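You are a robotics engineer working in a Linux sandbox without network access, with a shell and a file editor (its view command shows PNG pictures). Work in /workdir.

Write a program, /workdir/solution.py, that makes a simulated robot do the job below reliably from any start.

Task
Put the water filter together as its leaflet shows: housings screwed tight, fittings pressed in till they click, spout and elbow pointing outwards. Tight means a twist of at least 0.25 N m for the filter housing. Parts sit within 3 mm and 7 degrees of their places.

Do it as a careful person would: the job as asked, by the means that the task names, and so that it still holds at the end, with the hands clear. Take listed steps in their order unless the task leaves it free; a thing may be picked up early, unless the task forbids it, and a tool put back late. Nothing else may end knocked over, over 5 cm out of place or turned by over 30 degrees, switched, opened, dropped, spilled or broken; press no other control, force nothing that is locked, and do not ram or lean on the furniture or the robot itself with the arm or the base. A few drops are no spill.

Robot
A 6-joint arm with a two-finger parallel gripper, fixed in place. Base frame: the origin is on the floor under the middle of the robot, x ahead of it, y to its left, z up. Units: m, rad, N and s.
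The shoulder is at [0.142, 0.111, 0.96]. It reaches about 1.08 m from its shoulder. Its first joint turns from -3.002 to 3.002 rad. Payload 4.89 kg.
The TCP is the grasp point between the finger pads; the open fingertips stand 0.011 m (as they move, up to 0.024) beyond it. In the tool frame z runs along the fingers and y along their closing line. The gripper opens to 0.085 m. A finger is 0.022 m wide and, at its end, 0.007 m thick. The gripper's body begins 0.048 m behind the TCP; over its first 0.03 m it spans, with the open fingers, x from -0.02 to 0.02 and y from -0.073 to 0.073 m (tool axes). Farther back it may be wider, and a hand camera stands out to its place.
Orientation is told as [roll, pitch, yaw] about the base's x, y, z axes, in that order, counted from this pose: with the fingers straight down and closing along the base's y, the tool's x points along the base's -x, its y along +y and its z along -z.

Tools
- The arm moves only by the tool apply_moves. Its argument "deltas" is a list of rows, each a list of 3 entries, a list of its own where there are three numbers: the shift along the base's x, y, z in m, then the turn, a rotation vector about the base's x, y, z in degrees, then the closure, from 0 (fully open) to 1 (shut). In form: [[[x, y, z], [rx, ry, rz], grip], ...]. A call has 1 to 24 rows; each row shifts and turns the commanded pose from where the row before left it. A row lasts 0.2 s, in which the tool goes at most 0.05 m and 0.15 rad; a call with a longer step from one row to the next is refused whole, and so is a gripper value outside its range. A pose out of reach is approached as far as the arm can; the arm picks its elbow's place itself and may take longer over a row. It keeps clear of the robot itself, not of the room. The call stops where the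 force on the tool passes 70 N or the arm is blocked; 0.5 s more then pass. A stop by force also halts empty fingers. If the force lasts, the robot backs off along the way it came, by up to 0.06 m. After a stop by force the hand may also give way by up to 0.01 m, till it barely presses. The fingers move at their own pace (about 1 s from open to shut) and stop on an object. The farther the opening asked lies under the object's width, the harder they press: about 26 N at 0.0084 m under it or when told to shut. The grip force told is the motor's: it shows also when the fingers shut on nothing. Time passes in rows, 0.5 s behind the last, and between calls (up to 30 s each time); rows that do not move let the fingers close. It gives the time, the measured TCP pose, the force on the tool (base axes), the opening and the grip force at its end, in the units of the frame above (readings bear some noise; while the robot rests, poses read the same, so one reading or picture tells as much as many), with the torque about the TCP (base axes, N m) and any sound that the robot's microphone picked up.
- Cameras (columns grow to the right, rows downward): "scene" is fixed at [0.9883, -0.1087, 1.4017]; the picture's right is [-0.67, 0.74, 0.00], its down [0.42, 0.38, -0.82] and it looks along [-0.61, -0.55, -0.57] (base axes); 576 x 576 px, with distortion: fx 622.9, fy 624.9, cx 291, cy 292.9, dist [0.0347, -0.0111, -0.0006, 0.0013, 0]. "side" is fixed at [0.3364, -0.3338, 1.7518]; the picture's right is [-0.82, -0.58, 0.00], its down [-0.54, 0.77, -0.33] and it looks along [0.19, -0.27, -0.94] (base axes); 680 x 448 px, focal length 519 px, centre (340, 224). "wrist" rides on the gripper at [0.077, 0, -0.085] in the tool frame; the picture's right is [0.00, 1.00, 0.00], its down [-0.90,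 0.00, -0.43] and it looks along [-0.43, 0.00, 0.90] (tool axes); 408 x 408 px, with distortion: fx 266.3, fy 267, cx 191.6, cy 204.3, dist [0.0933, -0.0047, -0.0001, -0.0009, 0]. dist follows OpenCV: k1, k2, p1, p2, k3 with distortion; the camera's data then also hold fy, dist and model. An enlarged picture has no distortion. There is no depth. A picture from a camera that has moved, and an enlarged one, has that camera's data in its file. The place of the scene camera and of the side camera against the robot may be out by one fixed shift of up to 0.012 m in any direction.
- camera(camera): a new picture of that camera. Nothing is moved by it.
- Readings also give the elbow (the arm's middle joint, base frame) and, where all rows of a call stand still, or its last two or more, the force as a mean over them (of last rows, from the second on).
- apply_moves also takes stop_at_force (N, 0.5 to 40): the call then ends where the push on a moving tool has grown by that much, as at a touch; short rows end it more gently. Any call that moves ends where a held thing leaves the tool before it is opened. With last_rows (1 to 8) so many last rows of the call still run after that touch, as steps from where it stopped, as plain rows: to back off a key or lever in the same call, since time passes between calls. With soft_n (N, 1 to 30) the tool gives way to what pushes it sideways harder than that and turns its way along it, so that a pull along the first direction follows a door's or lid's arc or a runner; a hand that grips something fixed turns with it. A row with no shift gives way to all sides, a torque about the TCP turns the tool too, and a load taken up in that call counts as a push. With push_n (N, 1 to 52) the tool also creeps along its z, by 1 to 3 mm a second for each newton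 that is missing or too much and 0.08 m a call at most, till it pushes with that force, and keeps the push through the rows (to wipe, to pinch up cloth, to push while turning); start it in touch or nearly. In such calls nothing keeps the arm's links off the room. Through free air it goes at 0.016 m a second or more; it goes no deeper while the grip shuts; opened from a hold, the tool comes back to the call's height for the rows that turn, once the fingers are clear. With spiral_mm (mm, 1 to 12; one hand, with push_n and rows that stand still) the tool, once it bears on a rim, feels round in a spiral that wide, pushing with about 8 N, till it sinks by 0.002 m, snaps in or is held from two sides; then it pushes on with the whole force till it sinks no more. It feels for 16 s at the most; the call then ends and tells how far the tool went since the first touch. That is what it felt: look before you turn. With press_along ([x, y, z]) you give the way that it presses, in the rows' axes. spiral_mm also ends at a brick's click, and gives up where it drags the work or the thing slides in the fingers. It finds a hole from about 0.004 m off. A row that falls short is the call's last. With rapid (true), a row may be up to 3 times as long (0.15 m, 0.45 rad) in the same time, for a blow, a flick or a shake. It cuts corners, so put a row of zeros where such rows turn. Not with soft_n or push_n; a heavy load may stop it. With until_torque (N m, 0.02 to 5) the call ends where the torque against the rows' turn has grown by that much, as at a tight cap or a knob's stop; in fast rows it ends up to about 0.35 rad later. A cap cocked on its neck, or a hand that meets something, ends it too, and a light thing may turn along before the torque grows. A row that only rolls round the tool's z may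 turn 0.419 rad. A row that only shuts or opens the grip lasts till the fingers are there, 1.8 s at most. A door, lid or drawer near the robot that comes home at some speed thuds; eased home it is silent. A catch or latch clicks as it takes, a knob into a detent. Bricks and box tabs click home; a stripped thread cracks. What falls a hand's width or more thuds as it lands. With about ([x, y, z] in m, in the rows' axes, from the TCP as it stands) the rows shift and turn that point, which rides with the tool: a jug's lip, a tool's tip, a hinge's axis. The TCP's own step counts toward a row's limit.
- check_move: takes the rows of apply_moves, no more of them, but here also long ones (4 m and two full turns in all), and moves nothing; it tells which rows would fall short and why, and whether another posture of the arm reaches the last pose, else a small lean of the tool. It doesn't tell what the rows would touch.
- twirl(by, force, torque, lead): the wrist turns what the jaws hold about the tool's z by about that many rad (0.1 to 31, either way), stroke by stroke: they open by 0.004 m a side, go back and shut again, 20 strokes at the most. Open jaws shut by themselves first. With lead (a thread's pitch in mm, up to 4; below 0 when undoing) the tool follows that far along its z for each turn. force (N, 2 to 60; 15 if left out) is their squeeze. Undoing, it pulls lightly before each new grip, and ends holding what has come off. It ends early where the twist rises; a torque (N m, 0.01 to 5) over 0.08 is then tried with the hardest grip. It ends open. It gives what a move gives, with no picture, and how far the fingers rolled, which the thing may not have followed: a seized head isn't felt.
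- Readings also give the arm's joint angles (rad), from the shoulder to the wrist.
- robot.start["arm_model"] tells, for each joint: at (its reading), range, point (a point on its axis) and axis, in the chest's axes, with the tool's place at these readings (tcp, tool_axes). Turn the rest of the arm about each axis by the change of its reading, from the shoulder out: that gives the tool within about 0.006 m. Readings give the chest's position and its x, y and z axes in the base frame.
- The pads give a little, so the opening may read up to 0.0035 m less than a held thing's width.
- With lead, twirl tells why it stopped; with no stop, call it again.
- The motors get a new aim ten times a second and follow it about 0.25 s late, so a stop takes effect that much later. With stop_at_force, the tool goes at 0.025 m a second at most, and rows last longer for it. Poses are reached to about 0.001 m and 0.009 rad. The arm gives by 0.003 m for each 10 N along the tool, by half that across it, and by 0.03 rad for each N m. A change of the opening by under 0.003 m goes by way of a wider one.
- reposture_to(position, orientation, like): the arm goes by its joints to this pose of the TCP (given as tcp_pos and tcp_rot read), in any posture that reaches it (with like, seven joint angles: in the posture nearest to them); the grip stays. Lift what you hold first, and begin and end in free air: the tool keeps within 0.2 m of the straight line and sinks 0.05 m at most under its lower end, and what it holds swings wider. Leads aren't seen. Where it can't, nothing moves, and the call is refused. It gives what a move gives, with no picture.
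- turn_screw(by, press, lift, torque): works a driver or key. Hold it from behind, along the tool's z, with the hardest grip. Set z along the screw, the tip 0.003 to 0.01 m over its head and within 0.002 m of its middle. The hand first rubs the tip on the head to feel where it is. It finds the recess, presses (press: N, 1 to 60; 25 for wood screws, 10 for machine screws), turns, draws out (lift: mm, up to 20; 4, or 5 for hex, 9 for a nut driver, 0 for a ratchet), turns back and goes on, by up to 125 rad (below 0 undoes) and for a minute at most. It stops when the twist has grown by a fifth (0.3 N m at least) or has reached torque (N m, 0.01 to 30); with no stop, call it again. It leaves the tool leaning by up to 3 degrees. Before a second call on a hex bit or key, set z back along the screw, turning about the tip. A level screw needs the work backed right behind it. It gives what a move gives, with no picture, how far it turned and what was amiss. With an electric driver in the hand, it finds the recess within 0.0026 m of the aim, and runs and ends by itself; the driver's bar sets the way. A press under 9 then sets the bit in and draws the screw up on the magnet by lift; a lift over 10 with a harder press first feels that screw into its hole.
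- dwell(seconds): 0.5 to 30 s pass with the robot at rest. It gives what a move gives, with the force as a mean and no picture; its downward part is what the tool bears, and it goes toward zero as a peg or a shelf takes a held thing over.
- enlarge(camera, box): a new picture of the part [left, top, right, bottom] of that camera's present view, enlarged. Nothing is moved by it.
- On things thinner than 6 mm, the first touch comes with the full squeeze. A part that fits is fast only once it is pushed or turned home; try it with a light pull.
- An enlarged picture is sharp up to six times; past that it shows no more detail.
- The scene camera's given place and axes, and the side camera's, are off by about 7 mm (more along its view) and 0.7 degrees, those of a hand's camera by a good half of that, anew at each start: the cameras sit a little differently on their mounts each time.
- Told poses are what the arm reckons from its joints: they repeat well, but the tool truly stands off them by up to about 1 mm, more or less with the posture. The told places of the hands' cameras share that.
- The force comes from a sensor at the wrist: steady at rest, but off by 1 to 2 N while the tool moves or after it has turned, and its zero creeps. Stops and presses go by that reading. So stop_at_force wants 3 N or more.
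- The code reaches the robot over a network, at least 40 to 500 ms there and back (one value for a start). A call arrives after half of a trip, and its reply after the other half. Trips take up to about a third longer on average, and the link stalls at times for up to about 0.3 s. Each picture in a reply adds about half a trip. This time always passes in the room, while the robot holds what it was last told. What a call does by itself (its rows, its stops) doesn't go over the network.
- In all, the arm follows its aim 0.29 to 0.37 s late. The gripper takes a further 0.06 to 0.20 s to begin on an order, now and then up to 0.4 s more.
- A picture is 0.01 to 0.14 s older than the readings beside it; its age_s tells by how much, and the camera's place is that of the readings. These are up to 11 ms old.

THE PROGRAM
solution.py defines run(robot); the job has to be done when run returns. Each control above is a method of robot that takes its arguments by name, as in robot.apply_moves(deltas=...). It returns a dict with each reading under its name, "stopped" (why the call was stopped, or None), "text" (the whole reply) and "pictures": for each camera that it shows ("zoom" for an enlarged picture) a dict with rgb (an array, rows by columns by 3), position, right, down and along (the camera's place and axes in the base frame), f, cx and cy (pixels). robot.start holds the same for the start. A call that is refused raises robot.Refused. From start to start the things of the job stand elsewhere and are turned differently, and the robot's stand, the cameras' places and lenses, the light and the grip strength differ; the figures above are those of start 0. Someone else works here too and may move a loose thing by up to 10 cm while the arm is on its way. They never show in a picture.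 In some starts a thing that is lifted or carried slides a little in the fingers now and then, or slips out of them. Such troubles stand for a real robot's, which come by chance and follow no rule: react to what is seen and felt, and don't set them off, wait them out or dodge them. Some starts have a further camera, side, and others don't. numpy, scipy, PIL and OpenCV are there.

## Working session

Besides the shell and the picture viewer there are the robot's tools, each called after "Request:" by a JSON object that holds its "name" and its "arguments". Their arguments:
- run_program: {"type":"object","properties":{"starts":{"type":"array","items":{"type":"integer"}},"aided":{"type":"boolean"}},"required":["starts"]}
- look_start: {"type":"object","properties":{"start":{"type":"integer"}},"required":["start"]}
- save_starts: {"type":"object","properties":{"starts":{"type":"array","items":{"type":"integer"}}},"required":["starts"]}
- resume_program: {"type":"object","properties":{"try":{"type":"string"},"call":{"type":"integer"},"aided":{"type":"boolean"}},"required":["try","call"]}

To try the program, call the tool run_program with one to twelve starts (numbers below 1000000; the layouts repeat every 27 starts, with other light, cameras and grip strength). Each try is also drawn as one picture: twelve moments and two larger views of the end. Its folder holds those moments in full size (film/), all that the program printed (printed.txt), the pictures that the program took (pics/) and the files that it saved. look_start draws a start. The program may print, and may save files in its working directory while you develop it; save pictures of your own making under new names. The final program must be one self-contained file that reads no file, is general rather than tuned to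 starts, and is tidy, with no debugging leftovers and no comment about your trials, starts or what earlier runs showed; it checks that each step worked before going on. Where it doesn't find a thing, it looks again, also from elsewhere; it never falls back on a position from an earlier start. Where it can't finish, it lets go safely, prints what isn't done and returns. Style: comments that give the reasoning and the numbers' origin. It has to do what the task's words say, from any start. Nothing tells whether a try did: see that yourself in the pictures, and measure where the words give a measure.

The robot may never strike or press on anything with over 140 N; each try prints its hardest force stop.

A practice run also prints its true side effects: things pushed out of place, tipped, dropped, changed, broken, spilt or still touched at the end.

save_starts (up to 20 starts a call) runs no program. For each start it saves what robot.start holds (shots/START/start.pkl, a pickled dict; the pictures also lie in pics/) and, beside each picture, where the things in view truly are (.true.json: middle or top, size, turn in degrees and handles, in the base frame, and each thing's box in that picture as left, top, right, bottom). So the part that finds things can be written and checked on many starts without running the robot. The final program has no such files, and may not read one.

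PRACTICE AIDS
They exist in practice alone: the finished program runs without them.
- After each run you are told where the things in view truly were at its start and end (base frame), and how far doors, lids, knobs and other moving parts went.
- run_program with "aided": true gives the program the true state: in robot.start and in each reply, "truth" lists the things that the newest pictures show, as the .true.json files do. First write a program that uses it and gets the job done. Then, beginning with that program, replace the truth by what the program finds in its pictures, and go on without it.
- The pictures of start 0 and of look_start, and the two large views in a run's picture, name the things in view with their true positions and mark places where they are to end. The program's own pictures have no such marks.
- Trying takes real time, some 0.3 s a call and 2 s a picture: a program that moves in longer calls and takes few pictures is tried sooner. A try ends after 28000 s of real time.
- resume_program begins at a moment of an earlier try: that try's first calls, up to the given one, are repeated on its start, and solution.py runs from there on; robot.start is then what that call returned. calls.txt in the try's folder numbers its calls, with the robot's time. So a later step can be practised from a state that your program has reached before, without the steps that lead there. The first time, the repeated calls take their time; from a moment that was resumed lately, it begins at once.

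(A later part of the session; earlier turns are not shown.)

```bash
cd /workdir/dev; cat p4_a_bench.py
```

```text
# --------------------------------------------------------------------------
# The bench: where everything is
# --------------------------------------------------------------------------

# The loose things, tall ones first since they hide the others.
LOOSE = [HOUSING] * 3 + list(CARTRIDGES.values()) + [BLOCK, SPOUT, METER, VALVE, STOPPER, ELBOW] \
    + [BUNG] * 3 + [SEAL] * 3
TALLEST = 0.215  # the spout in its block
MOVED_BY = 0.10  # how far someone else may move a loose thing
# The workplace in the rack's frame (mm), with +y towards the base: the spots to look
# at, which cover the mat and its rim, and the usual place of the board of rods.
SURVEY = ((-330, 50), (-330, 280), (-50, 300), (230, 280), (230, 50), (-50, 30))
RODS_AT = (-388, 198)
# What the other jobs keep beside the mat, as (x range, y range, top).
FURNITURE = [((-900, -470), (-80, 700), 70), ((-455, -405), (15, 75), 22), ((410, 900), (-80, 700), 170)]
# The x ranges in which the leaflets may stand. They lean back from y = 390 on.
LEAFLETS, LEAFLET_FOOT = ((-900, -430), (-350, 225), (400, 900)), 390
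# A true thing's support is over 0.5 in nearly all views, a false one's under 0.4.
FOUND, GONE = 0.42, 0.25


class Bench:
    """Keeps the poses of the fixtures and of all loose things up to date."""

    def __init__(self, arm):
        self.arm = arm
        self.base, self.rack, self.rods = Thing(BASE), Thing(RACK), Thing(RODS)
        self.things = [Thing(kind) for kind in LOOSE]
        self.block = self.things[LOOSE.index(BLOCK)]
        self.held = None
        self.surveyed = False
        self.refuted = []  # (kind, spot) where a close look showed no such thing

    def known(self, without=()):
        return [thing for thing in [self.base, self.rack, self.rods] + self.things
                if thing.pose is not None and thing is not self.held and thing not in without]

    def lost(self):
        return [thing for thing in self.things if thing.pose is None]

    def loose(self):
        return [thing for thing in self.known() if thing in self.things and not thing.mounted]

    def neighbours(self, thing, spot):
        """The other loose parts within the hand's width of a spot, nearest first."""
        near = [other for other in self.loose() if other is not thing and other.kind.grips
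                and norm((other.centre - spot)[:2]) < 0.13]
        return sorted(near, key=lambda other: norm((other.centre - spot)[:2]))

    def on_top(self, thing, pose):
        """The loose parts that lie on or over a part at that pose."""
        found = []
        for other in self.neighbours(thing, pose[:3, 3]):
            column = Obstacles()
            column.add_thing(other)
            if other.heights[1] > pose[2, 3] and column.gap(moved_balls(pose, thing.kind.balls)) < -1.5 * MM:
                found.append(other)
        return found

    # ---- Moving about

    def furniture(self):
        """Boxes for what stands round the mat, with the leaflets as flights of steps.
        A part that lies level with a leaflet shows that the leaflet ends before it."""
        boxes = list(FURNITURE)
        for left, right in LEAFLETS:
            for thing in self.loose():
                x, y, _ = place(inv(self.rack.pose) @ thing.pose, thing.kind.solids[0].points).T / MM
                if y.max() > LEAFLET_FOOT + 15 and left < x.mean() < right:
                    left, right = (left, x.min() - 20) if x.mean() > (left + right) / 2 else (x.max() + 20, right)
            boxes += [((left, right), (LEAFLET_FOOT + 15 * k, 700), 30 + 30 * k) for k in range(9)]
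        return boxes

    def obstacles(self, without=()):
        """All that the hand has to avoid. Until the bench has been surveyed, that
        is a blanket as high as the tallest part."""
        found = Obstacles()
        if not self.surveyed:
            found.add(frame(), 1.5, 1.5, 0, TABLE + TALLEST)
        for thing in self.known(without):
            found.add_thing(thing)
        if self.rack.pose is not None:
            for (x0, x1), (y0, y1), top in self.furniture():
                found.add(self.rack.pose @ at_mm((x0 + x1) / 2, (y0 + y1) / 2),
                          (x1 - x0) / 2 * MM, (y1 - y0) / 2 * MM, 0, TABLE + top * MM)
        return found

    def whereabouts(self):
        """Where the loose things could be by now if someone has moved them."""
        found = Obstacles()
        for thing in self.loose():
            if thing.kind is not SPOUT:
                found.add(frame(thing.centre), 0, 0, MOVED_BY + 30 * MM, thing.heights[1])
        for thing in self.lost():
            found.add(frame(), 1.5, 1.5, 0, TABLE + min(thing.kind.height, HOUSING.height))
        return found

    def way(self, pose, load=None):
        """Rows to a pose, if possible above all that may have been moved, or None."""
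        load = hand_balls(self.arm.opening) if load is None else load
        obstacles = self.obstacles()
        return (self.arm.route(pose, obstacles, load, self.whereabouts())
                or self.arm.route(pose, obstacles, load))

    def go(self, pose, load=None):
        rows = self.way(pose, load)
        stopped = self.arm.follow(rows) if rows else 'found no free way for the arm'
        if stopped:
            raise Trouble(stopped)

    def viewpoints(self, target, distance, slant, unlike):
        """Free tool poses that show a target from that distance, best first. The
        line of sight should be `slant` off the vertical, and the camera should be
        turned otherwise than in the views `unlike`."""
        now = self.arm.linkage.joints(self.arm.pose)
        ranked = []
        for yaw, pitch in itertools.product(range(0, 360, 15), (37, 25, 12, 0, -12, -25)):
            tool = frame(yaw=yaw * DEG, pitch=pitch * DEG) @ DOWN
            camera = tool @ CAMERA
            sight = camera[:3, :3] @ unit(np.array([0, -0.2, 1]))  # clear of the fingers
            tool = shifted(tool, target - distance * sight - camera[:3, 3])
            angles = self.arm.linkage.allowed(tool)
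            if angles is not None:
                alike = sum(max(0, 0.35 + 0.65 * camera[:3, 0] @ view.axes[:, 0]) ** 2 for view in unlike)
                cost = (abs(math.acos(-sight[2]) - slant) + 0.4 * alike
                        + (0.05 * np.abs(angles - now).max() if now is not None else 0))
                ranked.append((cost, len(ranked), tool, angles))
        obstacles, hand = self.obstacles(), hand_balls(self.arm.opening)
        for _, _, tool, angles in sorted(ranked):
            balls = np.vstack(self.arm.body(tool, angles, hand))
            if min(obstacles.gap(balls), over_table(balls)) > 20 * MM:
                yield tool

    def look(self, target, distance, span=None, slant=0.0, unlike=(), at=None):
        """A picture of a target, `span` wide if that is given, from where most of the
        thing `at` shows. Where no viewpoint is free, it is taken from farther off."""
        others = self.cover(target, [at])
        for least, far in itertools.product((0.7, 0), distance * np.array([1, 1.2, 1.45, 1.75, 2.1])):
            for tool in itertools.islice(self.viewpoints(target, far, slant, unlike), 40):
                if at and 1 - hidden((tool @ CAMERA)[:3, 3], place(at.pose, at.kind.balls[:, :3]),
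                                     others).mean() < least:
                    continue
                if self.way(tool):
                    self.go(tool)
                    return self.arm.picture(target, span)
        raise Trouble('found no viewpoint')

    # ---- The first look round

    def guess_base(self):
        """Where the fixed cameras see the base, or else the spot they are aimed at."""
        pictures = self.arm.robot.start['pictures']
        views = [View(pictures[name]) for name in ('scene', 'side') if name in pictures]
        for view in views:
            pose = find_base(view)
            if pose is not None:
                return pose[:3, 3]
        return views[0].on_level(views[0].middle, TABLE)

    def find_fixtures(self):
        """Find the base and the rack from high up; returns the views taken."""
        guess = self.guess_base()
        for spot in np.vstack([guess, guess + circle(200, 0, count=6)]):
            views = [self.look(spot, 0.48)]
            self.base.pose = find_base(views[0])
            if self.base.pose is not None:
                break
        else:
            raise Trouble('found no filter base')
        for _ in range(4):
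            views.append(self.look(self.base.pose[:3, 3], 0.48, unlike=views))
            self.rack.pose = find_rack(views, self.base.pose)
            if self.rack.pose is not None:
                return views
        raise Trouble('found no rack')

    def survey_views(self, shift=(0, 0), distance=0.40):
        views = []
        for spot in np.add(SURVEY, shift):
            views.append(self.look(place(self.rack.pose, (*spot * MM, 0)), distance, unlike=views[-1:]))
        return views

    def tune_camera(self, views):
        arm = self.arm
        arm.mount, self.base.pose = calibrate(views, self.base.pose, posed(self.loose()))
        for view in views:
            view.correct(arm.mount, view.gains)
        arm.gains = white_gains(views, self.base.pose)
        for view in views:
            view.correct(arm.mount, arm.gains)
        self.rack.pose = self.weigh(views, RACK, self.rack.pose, [self.rack], span=25 * MM)[1]

    def explore(self):
        """Find everything, and calibrate the hand camera on the base."""
        views = self.find_fixtures() + self.survey_views()
        self.tune_camera(views)
        usual = self.rack.pose @ at_mm(*RODS_AT)
        score, self.rods.pose = self.weigh(views, RODS, usual, span=50 * MM)
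        if score < GONE:
            self.rods.pose = usual
        self.search(self.whole_plan(views), closely=False)
        spout = self.things[LOOSE.index(SPOUT)]
        self.surveyed = spout.pose is not None
        # Views from nearer by tell a shift of the camera from a tilt.
        near = []
        for _ in range(3):
            near.append(self.look(self.base.centre, 0.22, slant=15 * DEG, unlike=near))
        self.tune_camera(views + near)
        # The spout is the tallest part and the faintest: its bow needs a close look.
        if spout.pose is not None:
            self.study(spout)
        self.search(self.whole_plan(views))
        self.recover()
        self.surveyed = True

    # ---- Finding things

    def cover(self, spot, without=()):
        """The solids that may hide something at a spot."""
        return posed(thing for thing in self.known(without)
                     if norm((thing.centre - spot)[:2]) < 0.12 + thing.kind.radius)

    def weigh(self, views, kind, seed, without=(), sigma=ON_FLAT, span=4 * MM):
        """The support for a thing near a seed pose and its fitted pose, from the
        views that show it best."""
        middle = place(seed, kind.centre)
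        others = self.cover(middle, without)
        shares = [outline(view, kind, seed, others)[2] * view.scale(middle) ** 0.3
                  if view.inside(view.project(middle), -20) else 0 for view in views]
        chosen = [views[index] for index in np.argsort(shares)[::-1][:4] if shares[index] > 0.4 * max(shares)]
        if not chosen:
            return 0.0, seed
        pose = slide(chosen[0], kind, seed, span, others)[1]
        pose = refine(chosen, kind, pose, sigma, others, (6, 4, 3, 2))
        return support(chosen, kind, pose, others), pose

    def lodgings(self, kind, pose):
        """The poses in which a thing that seems to rest there on the bench may truly
        be: on the bench, on a fixture, or hung by its shoulder in a hole or on an edge."""
        pose = shifted(pose, (TABLE - place(pose, kind.points)[:, 2].min()) * UP)
        for fixture in self.known([thing for thing in self.things if thing is not self.block]):
            half_x, half_y, top = fixture.kind.solids[0].points.max(axis=0)
            x, y, _ = place(inv(fixture.pose), place(pose, kind.centre))
            outside = max(abs(x) - half_x, abs(y) - half_y)
            if outside > 12 * MM or fixture.kind is kind:
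                continue
            if kind is BLOCK or fixture is self.base and any(
                    math.hypot(x / MM - u, y / MM - v) < radius
                    for sites, radius in ((NECKS, 24), (PORTS, 13)) for u, v in sites.values()):
                return []
            lifts = [lift for lift, may in ((0.0, outside > -4 * MM), (top, outside < 4 * MM)) if may]
            if kind.stem and tilt(pose) < 0.1 and (outside > 0 or fixture is not self.base):
                lifts.append(top - kind.stem)
            return [shifted(pose, lift * UP) for lift in lifts]
        return [pose]

    def candidates(self, plan, kind, count, without=()):
        """(support, pose) of the likeliest things of a kind in a plan, best first."""
        rests = range(kind is SPOUT, len(kind.rests))  # the spout cannot stand by itself
        seeds = [pose for rest in rests for seed in plan.seeds(kind, rest, count)
                 for pose in self.lodgings(kind, seed)]
        found = [self.weigh(plan.views, kind, seed, without) for seed in seeds]
        if kind is SPOUT and self.block.pose is not None:
            turns = [self.block.pose @ at_mm(0, 0, BLOCK_TOP - STEM, yaw * DEG) for yaw in range(0, 360, 8)]
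            turns.sort(key=lambda pose: -sum(slide(view, kind, pose, 5 * MM)[0] for view in plan.views))
            found += [self.weigh(plan.views, kind, pose, without, LEANING, 0) for pose in turns[:5]]
        return sorted(found, key=lambda entry: -entry[0])

    def whole_plan(self, views):
        return Plan(views, self.rack.pose @ at_mm(-60, 170), 0.50, 0.28)

    def taken(self, kind, pose):
        """Whether something else is known to be at a pose, or known not to be."""
        middle = place(pose, kind.centre)
        x, y, _ = place(inv(self.rack.pose), middle) / MM
        if any(x0 < x < x1 and y0 < y < y1 for (x0, x1), (y0, y1), _ in FURNITURE):
            return True
        for thing in self.known([self.base, self.rack, self.rods]):
            nested = len({kind, thing.kind}) == 2 and {kind, thing.kind} & {SEAL, BLOCK, SPOUT}
            if not nested and norm(thing.centre - middle) < 0.45 * (kind.radius + thing.kind.radius):
                return True
        return any(other is kind and norm(spot - middle) < 12 * MM for other, spot in self.refuted)

    def search(self, plan, closely=True):
        """Give the lost things the best places that a plan shows for them. Doubtful
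        places count only if they stand up to a close look."""
        for kind in dict.fromkeys(thing.kind for thing in self.lost()):
            wanted = [thing for thing in self.lost() if thing.kind is kind]
            for score, pose in self.candidates(plan, kind, 3 + LOOSE.count(kind)):
                if wanted and score > (GONE if closely else FOUND) and not self.taken(kind, pose):
                    wanted[-1].pose = pose
                    if score > FOUND or self.study(wanted[-1]):
                        wanted.pop()

    def check(self, views):
        """Mark as lost the loose things that the views should show but do not, and
        return them."""
        missing = []
        for thing in self.loose():
            others = self.cover(thing.centre, [thing])
            showing = [view for view in views if view.inside(view.project(thing.centre))
                       and outline(view, thing.kind, thing.pose, others)[2] > 0.6]
            if showing and self.weigh(showing, thing.kind, thing.pose, [thing])[0] < GONE:
                thing.was_at, thing.pose = thing.centre, None
                missing.append(thing)
        return missing

    def recover(self, needed=None):
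        """Find whatever has newly got lost or is `needed`: about its last place, then all
        over the bench, then from other viewpoints. A fall may have upset its neighbours."""
        if not any(thing.was_at is not None or needed in (None, thing.kind) for thing in self.lost()):
            return
        for thing in self.lost():
            if thing.pose is None and thing.was_at is not None:
                spot, views = np.append(thing.was_at[:2], TABLE), []
                for _ in range(2):
                    views.append(self.look(spot, 0.30, slant=12 * DEG, unlike=views))
                self.check(views)
                self.search(Plan(views, frame(spot), 0.17, 0.17))
        for shift, distance in (((-60, 40), 0.36), ((60, -50), 0.33), ((0, 0), 0.33)):
            if self.lost():
                views = self.survey_views(shift, distance)
                self.check(views)
                self.search(self.whole_plan(views))
        for thing in self.lost():
            thing.was_at = None
        self.refuted = []

    def confirm(self, thing):
        if not self.study(thing):
            raise Trouble(f'the {thing.kind.name} is not where it was')

    def study(self, thing):
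        """Get a thing's exact pose from two close-ups; True if it is still there."""
        kind, middle = thing.kind, thing.centre
        span, views = 2.6 * kind.radius + 40 * MM, []
        for _ in range(2):
            views.append(self.look(middle, 0.19 + kind.radius, span, 22 * DEG, views, at=thing))
        plan = Plan(views, frame((*middle[:2], thing.heights[0])), 0.5 * span, 0.5 * span, span / 110)
        found = [entry for entry in self.candidates(plan, kind, 2, [thing])
                 if norm(place(entry[1], kind.centre) - middle) < kind.radius + 10 * MM][:3]
        found.append(self.weigh(views, kind, thing.pose, [thing]))
        # It may also lean on something, if that explains the pictures clearly better.
        for _, flat in list(found):
            score, pose = self.weigh(views, kind, flat, [thing], LEANING if kind is SPOUT else PROPPED, 0)
            if kind is SPOUT:
                found.append((score, pose))
            elif np.abs(place(pose, kind.points) - place(flat, kind.points))[:, 2].max() > 2.5 * MM:
                found.append((score - 0.06, pose))
        score, pose = max(found, key=lambda entry: entry[0])
        thing.was_at, thing.pose = middle, None
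        if score > FOUND and not self.taken(kind, pose):
            thing.pose = pose
        else:
            self.refuted.append((kind, middle))
        return thing.pose is not None
```

```bash
cd /workdir/dev; cat p4_b_plan.py
```

```text
# --------------------------------------------------------------------------
# Planning: how to hold a part so that it can be both taken and set down
# --------------------------------------------------------------------------

# The hand always comes and goes straight down and up, so only the poses at the two
# ends need checking. The arm is true to about 1 mm, and a fitted pose to 1 mm more.
SIDE_GAP, FLOOR_GAP = 2.5 * MM, 1.2 * MM
# The play between each open pad and the part, with its cost when taking the part and
# when letting go. Fingers that close aslant need a wide play to come straight down.
TAKING = ((6 * MM, 0.0), (3.5 * MM, 0.5), (15 * MM, 0.3))
LEAVING = ((3.5 * MM, 0.0), (15 * MM, 0.3))
LEANS = sorted({sign * lean for sign in (1, -1)
                for lean in (0, 8, 15, 22, 30, 38, 45, 53, 60, 75, 90, 105, 120, 128, 135, 150, 165, 180)})
EASY = 4.0  # a transfer that costs more than this is worth a detour
Hold = namedtuple('Hold', 'grip tool middle family cost')
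End = namedtuple('End', 'cost pose play')
Transfer = namedtuple('Transfer', 'cost hold source target seat')


class Seat:
    """A place for a part, at `offset` in a fixture's frame. The part has to go in
    by `depth` (mm) against up to `force`, and is looked at from the heights `stations`.
    It may point any way unless it is `aimed`."""

    def __init__(self, fixture, offset, depth=0.0, force=4.0, stations=(), aimed=False, clicks=False):
        self.fixture, self.offset, self.depth, self.force = fixture, offset, depth * MM, force
        self.aimed, self.clicks = aimed, clicks
        self.stations = [height * MM for height in (*stations, depth + 18)]

    @property
    def pose(self):
        return self.fixture.pose @ self.offset

    def poses(self, kind):
        """All the poses that would do for a part."""
        if self.aimed or kind.is_round:
            return likenesses(kind, self.pose)
        return [self.pose @ frame(yaw=yaw * DEG) for yaw in range(0, 360, 15)]


def likenesses(kind, pose):
    """A pose and its turns about a round part's axis, as far as the fingers, which
    close along the part's y, stay about level."""
    if not kind.is_round:
        return [pose]
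    if abs(pose[2, 2]) > 0.95:
        return [pose @ frame(yaw=yaw * DEG) for yaw in range(0, 360, 15)]
    level = heading(pose[2, :2])
    return [pose @ frame(yaw=level), pose @ frame(yaw=level + math.pi)]


def floor_under(kind, pose):
    """The height that the fingertips have to keep above. A stem may be in a hole."""
    return place(pose, kind.points)[:, 2].min() + (kind.stem if tilt(pose) < 0.2 else 0.0)


def pinches(kind):
    """Grips across the outermost points of a lying part, from any side. They serve
    to fetch it out from beside a wall, where no finger fits for a proper grip."""
    found = []
    for rest, yaw in itertools.product(kind.lying, range(0, 180, 5)):
        turned = frame(yaw=yaw * DEG) @ rest
        points = place(turned, kind.points) / MM
        first, second = (points[np.abs(points[:, 1] - end) < 0.3].mean(axis=0)
                         for end in (points[:, 1].min(), points[:, 1].max()))
        along, width, rise = np.abs(second - first)
        # The line between the two points has to lie well within the friction's cone.
        if math.hypot(along, rise) < 0.35 * width and along < 12 and width < 60:
            middle = (*(first + second)[:2] / 2, min(first[2], second[2]))
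            axes = inv(turned) @ frame(np.multiply(middle, MM), pitch=90 * DEG)
            found.append(Grip(round(width), -along / 2 - 2, along / 2 + 2, (0,), axes, 4, along + 3.5))
    return found


@lru_cache(maxsize=None)
def holds(kind):
    """All ways to hold a part. The tool leans about its closing line, and the middle
    of the grip lies `aside` of the pads' centre line and `depth` from their tips."""
    found = []
    asides, depths = lattice((0, -4, 4, -7, 7, -9.5, 9.5), (0, 0.7, 1.5, 2.2, 3, 4.5, 6, 8, 11, 15), (0,)).T[:2]
    for number, grip in enumerate([*kind.grips, *pinches(kind)]):
        line = place(grip.axes, np.outer(np.linspace(grip.low, grip.high, 25), UP))
        length, middle, tip = grip.high - grip.low, line.mean(axis=0), fingertip(grip.width)
        spots = np.column_stack([asides, 0 * asides, tip - depths])
        proper = number < len(kind.grips)
        for azimuth, lean in itertools.product(grip.azimuths, LEANS if proper else (-105, -90, -75, 75, 90, 105)):
            turned = grip.axes @ frame(yaw=azimuth * DEG, pitch=lean * DEG) @ DOWN
            x, _, z = (spots[:, None] + (line - middle) @ turned[:3, :3]).T
            contacts = length * np.mean((np.abs(x) < PAD_HALF) & (z < tip) & (z > tip - PAD_LENGTH), axis=0)
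            # A long line of contact, well inside the pads, keeps a part from tipping or dropping.
            costs = 1.5 * (1 - contacts / length) + 30 * np.abs(asides) + 20 * np.maximum(0, 8 * MM - depths)
            costs += 0.3 * number if proper else 1.5
            for spot, cost in zip(spots[contacts > grip.cover], costs[contacts > grip.cover]):
                tool = shifted(turned, middle - turned[:3, :3] @ spot - turned[:3, 3])
                found.append(Hold(grip, tool, middle, (number, azimuth, lean, spot[0]), cost))
    return found


def headroom(kind, pose, hold):
    """How far the hand has to rise from a part for its fingertips to clear it."""
    tips = place(pose @ hold.tool, [(x, 0, fingertip(hold.grip.width)) for x in (-PAD_HALF, PAD_HALF)])
    return place(pose, kind.points)[:, 2].max() - tips[:, 2].min() + 12 * MM


def passes(kind, pose, hold, play):
    """Whether the open hand comes straight down past the part itself. Since the
    part's place is known well, the balls can do without their margin."""
    hand = moved_balls(pose @ hold.tool, hand_balls(hold.grip.width + 2 * play))
    hand[:, 3] = np.maximum(0, hand[:, 3] - 3 * MM)
    itself = Obstacles()
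    itself.add_thing(Thing(kind, pose))
    return itself.gap(hand) > 1.5 * MM


@lru_cache(maxsize=None)
def hold_table(kind):
    """The holds' tool poses, widths, fingertip lengths and costs as arrays."""
    return [np.array(column) for column in zip(*(
        (hold.tool, hold.grip.width, fingertip(hold.grip.width), hold.cost) for hold in holds(kind)))]


def lean_cost(lean):
    return 0.4 * lean + 0.8 * lean ** 2


def least_lean(kind, poses, most):
    """For each hold, the least lean of the tool among the part's poses at which the
    fingertips stay off the floor; infinite if there is none up to `most`."""
    tools, widths, tips, _ = hold_table(kind)
    least = np.full(len(tools), np.inf)
    for height_row, floor in {(tuple(pose[2].round(4)), round(floor_under(kind, pose), 4)) for pose in poses}:
        x, y, z, height = (np.array(height_row) @ tools).T
        lowest = height + z * tips - np.abs(x) * PAD_HALF - np.abs(y) * (widths / 2 + 7.5 * MM)
        lean = np.arccos(np.clip(-z, -1, 1))
        least = np.where((lowest > floor + FLOOR_GAP) & (lean < most), np.minimum(least, lean), least)
    return least


class Planner:
    """Chooses grasps and places for one thing, as if the things `without` were gone.
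    Its costs are in arbitrary units; 1 is about a lean of 50 degrees, or a neighbour
    that is barely missed."""

    def __init__(self, bench, thing, without=()):
        self.bench, self.arm, self.thing, self.kind = bench, bench.arm, thing, thing.kind
        self.obstacles = bench.obstacles([thing, *without])
        self.ends = {}

    def strain(self, tool, balls, rise):
        """The cost of a tool pose for a hand of these balls; infinite where that pose,
        or the one `rise` above it, cannot be had."""
        linkage = self.arm.linkage
        angles = linkage.allowed(tool)
        if angles is None or linkage.allowed(shifted(tool, rise * UP)) is None:
            return math.inf
        hand, arm = self.arm.body(tool, angles, balls)
        if min(over_table(hand) - FLOOR_GAP + 0.1 * MM, over_table(arm)) < 0:
            return math.inf
        hand[:, 2] += SIDE_GAP - FLOOR_GAP + 0.1 * MM
        gaps = np.minimum(self.obstacles.gaps(hand), self.obstacles.gaps(arm))
        if gaps.min(initial=1) < SIDE_GAP:
            return math.inf
        return (lean_cost(tilt(tool @ DOWN)) + np.sum(np.maximum(0, 1 - gaps / (15 * MM)) ** 2)
                + max(0.0, 0.6 - angles[2]) + 0.02 * abs(angles[5]))

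    def fits(self, tool, balls):
        """Whether the hand can be at a tool pose at all, with no margin."""
        angles = self.arm.linkage.joints(tool)
        if angles is None:
            return False
        balls = np.vstack(self.arm.body(tool, angles, balls))
        return min(over_table(balls), self.obstacles.gap(balls)) > -0.5 * MM

    def best_end(self, poses, hold, plays, rise=0.0):
        """The easiest End among the part's poses for a hold. The hand must be able to
        rise clear of the part, and at least by `rise`."""
        key = (poses[0].tobytes(), len(poses), id(hold), plays, rise)
        if key not in self.ends:
            rise, best = max(rise, headroom(self.kind, poses[0], hold)), End(math.inf, None, None)
            for play, extra in plays if self.kind is SPOUT else plays[:-1]:
                if best.cost < extra + lean_cost(tilt(poses[0] @ hold.tool @ DOWN)):
                    continue
                costs = [self.strain(pose @ hold.tool, sweep(hold.grip.width, play), rise) for pose in poses]
                index = np.argmin(costs)
                if costs[index] + extra < best.cost and passes(self.kind, poses[index], hold, play):
                    best = End(costs[index] + extra, poses[index], play)
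            self.ends[key] = best
        return self.ends[key]

    def transfer(self, seat, source=None, only=None):
        """The best Transfer of the part (as if at `source`) to a seat, or None. With no
        seat, the part is to stay where it is. `only` picks out the holds to try."""
        kind = self.kind
        sources = likenesses(kind, self.thing.pose if source is None else source)
        targets = seat.poses(kind) if seat else sources
        bounds = (hold_table(kind)[3] + lean_cost(least_lean(kind, sources, 62 * DEG))
                  + lean_cost(least_lean(kind, targets, 78 * DEG)))
        best, tried = Transfer(math.inf, None, None, None, seat), Counter()
        for index in np.argsort(bounds):
            hold = holds(kind)[index]
            if bounds[index] >= best.cost:
                break
            too_weak = hold.grip.bears < (seat.force if seat else math.inf)
            if tried[hold.family] == 2 or too_weak or only and not only(hold):
                continue
            tried[hold.family] += 1
            start = end = self.best_end(sources, hold, TAKING)
            cost = hold.cost + start.cost
            if seat and cost < best.cost:
                end = self.best_end(targets, hold, LEAVING, seat.stations[0])
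                cost += end.cost
            if cost < best.cost:
                best = Transfer(cost, hold, start, end, seat)
        return best if best.hold else None

    def free_spots(self):
        """Two roomy spots on the mat within easy reach, in the rack's frame."""
        ranked = []
        for spot in lattice(range(-250, 251, 20), range(50, 331, 20), (0,)):
            there = place(self.bench.rack.pose, spot)
            room = self.obstacles.gap(np.array([[*there, self.kind.radius + 10 * MM]]))
            reach = norm((there - self.arm.linkage.shoulder)[:2])
            if room > -5 * MM:
                way = norm((there - self.thing.centre)[:2])
                ranked.append((0.5 * way - 10 * room + 3 * max(0.0, reach - 0.7, 0.5 - reach), *spot))
        spots = []
        for _, *spot in sorted(ranked):
            if len(spots) < 2 and all(norm(np.subtract(spot, other)) > 120 * MM for other in spots):
                spots.append(spot)
        return spots

    @cached_property
    def stands(self):
        """Seats where the part can stand upright for a while. The rack has holes for the
        parts with a stem, and the spout has its block."""
        bench, kind = self.bench, self.kind
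        if not kind.stem:
            return [Seat(bench.rack, frame(spot)) for spot in self.free_spots()]
        sink = kind.stem / MM
        seats = [Seat(bench.rack, at_mm(x, 0, RACK_TOP - sink), sink, 6)
                 for x in (WIDE_HOLES if kind is BUNG else NARROW_HOLES)]
        if kind is SPOUT and bench.block.pose is not None:
            seats.append(Seat(bench.block, at_mm(0, 0, BLOCK_TOP - sink), sink, 6))
        obstacles = bench.obstacles([self.thing, bench.rack, bench.block])
        return [seat for seat in seats if obstacles.gap(np.array([[*seat.pose[:3, 3], 30 * MM]])) > 0]

    def beds(self, rests):
        """Seats on the mat for the part in any of these rests, turned eight ways."""
        return [Seat(self.bench.rack, frame(spot, yaw * DEG) @ rest, aimed=True)
                for spot in self.free_spots() for rest in rests for yaw in range(0, 360, 45)]

    def options(self, seats, source=None):
        return sorted(filter(None, (self.transfer(seat, source) for seat in seats)), key=lambda move: move.cost)

    def upright_way(self, seat, source=None):
        """(cost, first Transfer) of the part's way to its seat: straight there if that
        is easy, else by way of a stand for a new grip."""
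        direct = self.transfer(seat, source)
        best = (direct.cost, direct) if direct else (math.inf, None)
        if best[0] > EASY:
            for detour in self.options(self.stands, source):
                onward = self.transfer(seat, detour.target.pose)
                if onward:
                    return min(best, (detour.cost + onward.cost, detour), key=lambda way: way[0])
        return best

    def towards(self, seat):
        """The next Transfer on the part's way to its seat, or None. A part that cannot
        be stood up from where it lies is first laid out in the open. One that stands on
        its head is let go at 112 degrees: it falls back only from beyond 124."""
        move = self.upright_way(seat)[1]
        if move:
            return move
        ways = []
        for detour in self.options(self.beds(self.kind.lying)):
            ways.append((detour.cost + self.upright_way(seat, detour.target.pose)[0], detour))
            if ways[-1][0] < detour.cost + EASY:
                break
        cost, move = min(ways, key=lambda way: way[0], default=(math.inf, None))
        if cost < math.inf:
            return move
        if tilt(self.thing.pose) > 150 * DEG:
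            return next(iter(self.options(self.beds([self.kind.resting(112, 0)]))), None)
        return None

    def aside(self):
        """A Transfer that gets the part out of the way, or None."""
        return next(iter(self.options(self.stands) or self.options(self.beds(self.kind.rests))), None)
```

```bash
cd /workdir/dev; cat p4_c_hand.py p5_job.py
```

```text
# --------------------------------------------------------------------------
# Handling: taking a part, watching it in the fingers and setting it in
# --------------------------------------------------------------------------

SQUEEZE = 10 * MM  # the grip is at its hardest from 8.4 mm under a part's width on
WHOLE = 1.0  # a span that gives the hand camera's whole view
# Where to try next when a part has come down on the rim; chamfers catch about 1.4 mm.
DIPS = np.vstack([np.zeros((2, 3)), circle(1.4, 0, count=4), circle(2.8, 0, count=6)])
TIGHT = 0.4  # N m; 0.25 is asked for, and the wrist's reading is not exact
# Freedom of a part along (level, closing line, up): as the fingers shut on it
# while it rests, and later, when it can only slide down or swing between the pads.
SETTLING = (1.5 * MM, 0.5 * MM, FIXED, 0.5 * DEG, 0.5 * DEG, 2 * DEG)
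SLIDING = (0.3 * MM, 0.2 * MM, 6 * MM, 0.3 * DEG, 6 * DEG, 3 * DEG)


class Handler:
    """Carries out one Transfer at a time."""

    def __init__(self, bench):
        self.bench, self.arm = bench, bench.arm
        self.move = None
        self.taken_at = None  # the tool's pose when the fingers shut
        self.in_hand = None  # the held part's pose in the tool frame
        self.first_fit = None

    @property
    def kind(self):
        return self.bench.held.kind

    def load(self):
        return np.vstack([hand_balls(self.arm.opening), moved_balls(self.in_hand, self.kind.balls)])

    def has_part(self):
        """Empty fingers shut by the whole SQUEEZE."""
        return self.arm.opening > self.move.hold.grip.width - 0.7 * SQUEEZE

    def check_grip(self):
        if not self.has_part():
            raise Trouble('the fingers are empty')

    def look_in_hand(self):
        centre = place(self.arm.pose @ self.in_hand, self.kind.centre)
        return self.arm.picture(centre, 2.4 * self.kind.radius + 30 * MM)

    def fit_in_hand(self, view, in_hand, sigma, others=()):
        """The held part's pose in the tool frame, fitted to a view, and its match."""
        tool = self.arm.pose
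        level = unit(np.cross(tool[:3, 1], UP))
        axes = np.column_stack([level, tool[:3, 1], np.cross(level, tool[:3, 1])])
        pose = refine([view], self.kind, tool @ in_hand, sigma, others, (8, 5, 3, 2), axes, self.move.hold.middle)
        return inv(tool) @ pose, match(view, self.kind, pose, others)[0]

    def take(self, thing, move):
        """Come down on a part, after a last look at it from right above, and grip it."""
        arm, bench, kind, hold = self.arm, self.bench, thing.kind, move.hold
        thing.pose = move.source.pose
        arm.fingers(hold.grip.width + 2 * move.source.play)
        above = headroom(kind, thing.pose, hold) * UP
        bench.go(shifted(thing.pose @ hold.tool, above))
        if bench.check([arm.picture(thing.centre, WHOLE)]):
            raise Trouble('something nearby has moved')
        view, others = arm.picture(thing.centre, 2.4 * kind.radius + 30 * MM), bench.cover(thing.centre, [thing])
        pose = refine([view], kind, thing.pose, (2 * MM, 2 * MM, FIXED, FIXED, FIXED, 2 * DEG), others,
                      (10, 6, 3, 2), pivot=hold.middle)
        if match(view, kind, pose, others)[0] < GONE:
            raise Trouble('it does not show under the hand')
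        thing.pose, tool = pose, pose @ hold.tool
        arm.move(shifted(tool, above))
        if arm.feel(tool, 5) and arm.pose[2, 3] > tool[2, 3] + 1.5 * MM:
            arm.move(shifted(tool, above))
            raise Trouble('the hand met something on its way down')
        arm.fingers(hold.grip.width - SQUEEZE)
        bench.held, self.move, self.taken_at, self.in_hand = thing, move, arm.pose, inv(hold.tool)
        self.check_grip()
        view = self.look_in_hand()
        # The fingers centre the part on their closing line; otherwise it stays where it was.
        in_hand = inv(arm.pose) @ thing.pose
        in_hand[1, 3] -= place(in_hand, hold.middle)[1]
        self.in_hand = self.fit_in_hand(view, in_hand, SETTLING, others)[0]
        self.first_fit = self.fit_in_hand(view, self.in_hand, SLIDING, others)[0]

    def watch(self):
        """Note how the part has slid. Only the change since the first fit counts, so
        that errors of the part's model cancel."""
        self.check_grip()
        view, down = self.look_in_hand(), -self.arm.pose[2, :3]
        fits = []
        for drop in (0, 1.5, 3, 5, 7, 10, 14):
            fits.append(self.fit_in_hand(view, shifted(self.first_fit, drop * MM * down), SLIDING))
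        fit, score = max(fits, key=lambda entry: entry[1])
        if score < GONE:
            raise Trouble('it does not show in the fingers')
        self.in_hand, self.first_fit = fit @ inv(self.first_fit) @ self.in_hand, fit

    def sight(self, view, seat):
        """The shift with which a view shows a seat. It holds the arm's own error at this
        posture, which is the same for the part in the hand."""
        fixture, spot = seat.fixture, seat.offset[:3, 3]
        others = self.bench.cover(seat.pose[:3, 3], [fixture])
        if self.bench.held:
            others += posed([Thing(self.kind, self.arm.pose @ self.in_hand)])
        pose = refine([view], fixture.kind, fixture.pose, (1.5 * MM, 1.5 * MM, FIXED, FIXED, FIXED, 0.1 * DEG),
                      others, (8, 5, 3, 2), pivot=spot)
        return place(pose, spot) - place(fixture.pose, spot)

    def line_up(self, height, dip):
        """Look at the part and at its seat, and bring it over the seat at a height.
        Returns the tool's pose with the part home."""
        arm, seat, target = self.arm, self.move.seat, self.move.target.pose
        self.watch()
        if seat.depth:
            target = shifted(target, dip + self.sight(arm.picture(seat.pose[:3, 3], 0.13), seat))
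        home = target @ inv(self.in_hand)
        balls = sweep(self.move.hold.grip.width, self.move.target.play)
        if not Planner(self.bench, self.bench.held).fits(home, balls):
            raise Trouble('it has slid too far in the fingers')
        if arm.feel(shifted(home, height * UP), 6, 4 * MM):
            raise Trouble('it met something over its seat')
        return home

    def bring(self):
        """Lift the part gently, since its stem may be in a hole, and take it to its seat."""
        arm, move = self.arm, self.move
        arm.move(shifted(arm.pose, (self.kind.stem + 5 * MM) * UP), 5 * MM)
        self.check_grip()
        first, *later = move.seat.stations
        self.bench.go(shifted(move.target.pose, first * UP) @ inv(self.in_hand), self.load())
        for height in later:
            if arm.feel(shifted(self.line_up(first, DIPS[0]), height * UP), 5, 4 * MM):
                raise Trouble('it met something over its seat')

    def set_in(self):
        """Lower the part by feel until it has entered its seat, and press it home."""
        arm, seat = self.arm, self.move.seat
        for dip in DIPS:
            home = self.line_up(seat.depth + 4 * MM, dip)
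            arm.heard = ''
            self.press(home, seat.force)
            if arm.pose[2, 3] - home[2, 3] < max(0.6 * seat.depth, 3 * MM):
                break
            arm.move(shifted(home, seat.stations[-1] * UP), 10 * MM)
        else:
            raise Trouble('it does not enter its seat')
        if 'snap' not in arm.heard and (seat.clicks or seat.force > 5 and arm.pose[2, 3] - home[2, 3] > 1 * MM):
            self.press(home, 18)
        if seat.clicks and 'snap' not in arm.heard:
            raise Trouble('it did not click')

    def press(self, home, force):
        """Go down to a touch. The arm gives by 0.3 mm for each newton, so the aim lies deeper."""
        touched = self.arm.feel(shifted(home, -(5 + 0.3 * force) * MM * UP), force, 1.5 * MM)
        self.check_grip()
        if not touched:
            raise Trouble('it met nothing where its seat should be')

    def let_go(self, play):
        """Open the fingers and rise clear of the part, which stays where it is."""
        arm, thing = self.arm, self.bench.held
        self.bench.held, thing.pose = None, arm.pose @ self.in_hand
        arm.fingers(max(arm.opening, self.move.hold.grip.width) + 2 * play)
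        arm.move(shifted(arm.pose, headroom(thing.kind, thing.pose, self.move.hold) * UP), 10 * MM)

    def give_back(self):
        """After trouble: put a held part back where it was taken, or note that it is gone."""
        arm, bench, thing = self.arm, self.bench, self.bench.held
        if thing is None:
            return
        if self.has_part():
            bench.go(shifted(self.taken_at, (self.kind.stem + 20 * MM) * UP), self.load())
            arm.feel(self.taken_at, 5)
        empty = not self.has_part()
        self.let_go(self.move.source.play)
        if empty:
            thing.was_at, thing.pose = (self.taken_at[:3, 3] + arm.pose[:3, 3]) / 2, None

    def screw(self):
        """Screw the held housing down its thread of 3 mm pitch, about two turns."""
        arm = self.arm
        for _ in range(2):
            stopped = arm.take(arm.robot.twirl(by=20, force=25, torque=TIGHT, lead=3))
            arm.pose = arm.measured()
            arm.set_opening(arm.opening)
            if stopped:
                break
        self.in_hand = inv(arm.pose) @ shifted(self.move.seat.pose, -THREAD * MM * UP)
        self.let_go(0)
        if 'torque asked for' not in str(stopped):
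            raise Trouble(f'the housing did not get tight ({stopped})')


# --------------------------------------------------------------------------
# The job
# --------------------------------------------------------------------------

ATTEMPTS = 12  # moves and retries for one part


def steps(bench):
    """(kind, seat) of all parts in the order of the leaflet."""
    base = bench.base
    for x, y in NECKS.values():
        yield SEAL, Seat(base, at_mm(x, y, PLATE_TOP), NECK_TOP - PLATE_TOP, 4)
    for paint, (x, y) in NECKS.items():
        yield CARTRIDGES[paint], Seat(base, at_mm(x, y, NECK_TOP), SPIGOT_TOP - NECK_TOP, 6)
    for paint in NECKS:
        cartridge = bench.things[LOOSE.index(CARTRIDGES[paint])]
        yield BUNG, Seat(cartridge, at_mm(0, 0, CARTRIDGE_TOP - BUNG_STEM), BUNG_STEM, 8)
    # A housing is first lined up over the bung, and is set down on the start of its thread.
    start = HOUSING_FOOT + THREAD
    for x, y in NECKS.values():
        yield HOUSING, Seat(base, at_mm(x, y, start), NECK_TOP - start, 4, (133,))
    # The spout's port is at the base's +x end and the elbow's at its -x end.
    for kind, paint, yaw in ((METER, 'black', None), (STOPPER, 'red', None), (VALVE, 'orange', None),
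                             (SPOUT, 'steel', 0.0), (ELBOW, 'blue', math.pi)):
        yield kind, Seat(base, at_mm(*PORTS[paint], PORT_TOP - STEM, yaw or 0.0), STEM, 10,
                         aimed=yaw is not None, clicks=True)


def is_upright(hold):
    """Whether the tool's z lies on the part's axis, as it must for screwing."""
    return hold.family[2:] == (0, 0)


class Job:
    def __init__(self, robot):
        self.robot, self.arm = robot, Arm(robot)
        self.bench = Bench(self.arm)
        self.handler = Handler(self.bench)

    def choose(self, kind, seat):
        """The loose part of a kind that is easiest to bring to a seat."""
        def cost(thing):
            move = Planner(self.bench, thing).transfer(seat)
            return (move.cost if move else 10) + 5 * len(self.bench.on_top(thing, thing.pose))

        things = [thing for thing in self.bench.loose() if thing.kind is kind]
        if not things:
            raise Trouble('it is nowhere to be seen')
        return min(things, key=cost) if len(things) > 1 else things[0]

    def blocker(self, thing, seat):
        """A loose part without which the thing could go its way."""
        near = self.bench.neighbours(thing, thing.centre) + self.bench.neighbours(thing, seat.pose[:3, 3])
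        for count in range(1, len(near) + 1):
            if Planner(self.bench, thing, near[:count]).towards(seat):
                return near[count - 1]
        raise Trouble('found no way to take it')

    def carry_out(self, thing, move):
        handler = self.handler
        handler.take(thing, move)
        handler.bring()
        handler.set_in()

    def put_aside(self, thing):
        self.bench.confirm(thing)
        move = Planner(self.bench, thing).aside()
        if move is None:
            raise Trouble(f'the {thing.kind.name} is in the way')
        self.carry_out(thing, move)
        self.handler.let_go(move.target.play)

    def screw_down(self, thing, seat):
        """Tighten a housing that stands on its thread, with a new grip if it was held aslant."""
        if not is_upright(self.handler.move.hold):
            self.handler.let_go(self.handler.move.target.play)
            thing.pose = seat.pose
            move = Planner(self.bench, thing).transfer(None, only=is_upright)
            if move is None:
                raise Trouble('the hand does not reach straight over it')
            self.handler.take(thing, move._replace(seat=seat))
        self.handler.screw()

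    def inspect(self, thing, seat, pose):
        """Look from aslant whether a part sits at `pose` in its seat. The task allows
        3 mm and 7 degrees; a part of that is left for the error of the look."""
        bench, kind, views = self.bench, thing.kind, []
        thing.pose = pose
        for _ in range(3):
            view = bench.look(thing.centre, 0.19 + kind.radius, 2.4 * kind.radius + 70 * MM, 40 * DEG, views, thing)
            views.append(view)
            home, others = shifted(pose, self.handler.sight(view, seat)), bench.cover(thing.centre, [thing])
            fits = [refine([view], kind, shifted(home, rise * MM * UP), SEATED, others, pivot=(0, 0, 0))
                    for rise in range(0, 21, 2)]
            score, fit = max(((match(view, kind, fit, others)[0], fit) for fit in fits), key=lambda entry: entry[0])
            turn = tilt(fit) if kind.is_round else norm(turn_between(home, fit))
            if score > FOUND and abs(fit[2, 3] - home[2, 3]) < 2.2 * MM and turn < 5 * DEG:
                return
        raise Trouble('it does not sit right')

    def advance(self, kind, seat):
        """Make one move towards getting a part of a kind into a seat; True once it is in."""
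        bench = self.bench
        thing = self.choose(kind, seat)
        bench.confirm(thing)
        in_the_way = bench.on_top(thing, thing.pose) + bench.on_top(thing, seat.pose)
        move = None if in_the_way else Planner(bench, thing).towards(seat)
        if move is None:
            self.put_aside(in_the_way[0] if in_the_way else self.blocker(thing, seat))
            return False
        self.carry_out(thing, move)
        if move.seat is seat and kind is HOUSING:
            self.screw_down(thing, seat)
        else:
            self.handler.let_go(move.target.play)
        if move.seat is seat:
            self.inspect(thing, seat, shifted(move.target.pose, -THREAD * MM * UP * (kind is HOUSING)))
            thing.mounted = True
        return thing.mounted

    def mount(self, kind, seat):
        """Get a part into a seat, starting afresh after any trouble; True if it is in."""
        for _ in range(ATTEMPTS):
            try:
                self.handler.give_back()
                self.bench.recover(kind)
                if self.advance(kind, seat):
                    return True
            except (Trouble, self.robot.Refused) as trouble:
                print(f'{kind.name}: {trouble}')
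        return False

    def stand_clear(self):
        """End with the hand empty, open and well above the filter."""
        self.handler.give_back()
        self.bench.look(self.bench.base.centre, 0.42)
        self.arm.fingers(FULL_OPEN)


def run(robot):
    job = Job(robot)
    job.bench.explore()
    to_do = list(steps(job.bench))
    while to_do and job.mount(*to_do[0]):
        to_do.pop(0)
    job.stand_clear()
    print('Not done: ' + ', '.join(kind.name for kind, _ in to_do) if to_do else 'The filter is assembled.')
```

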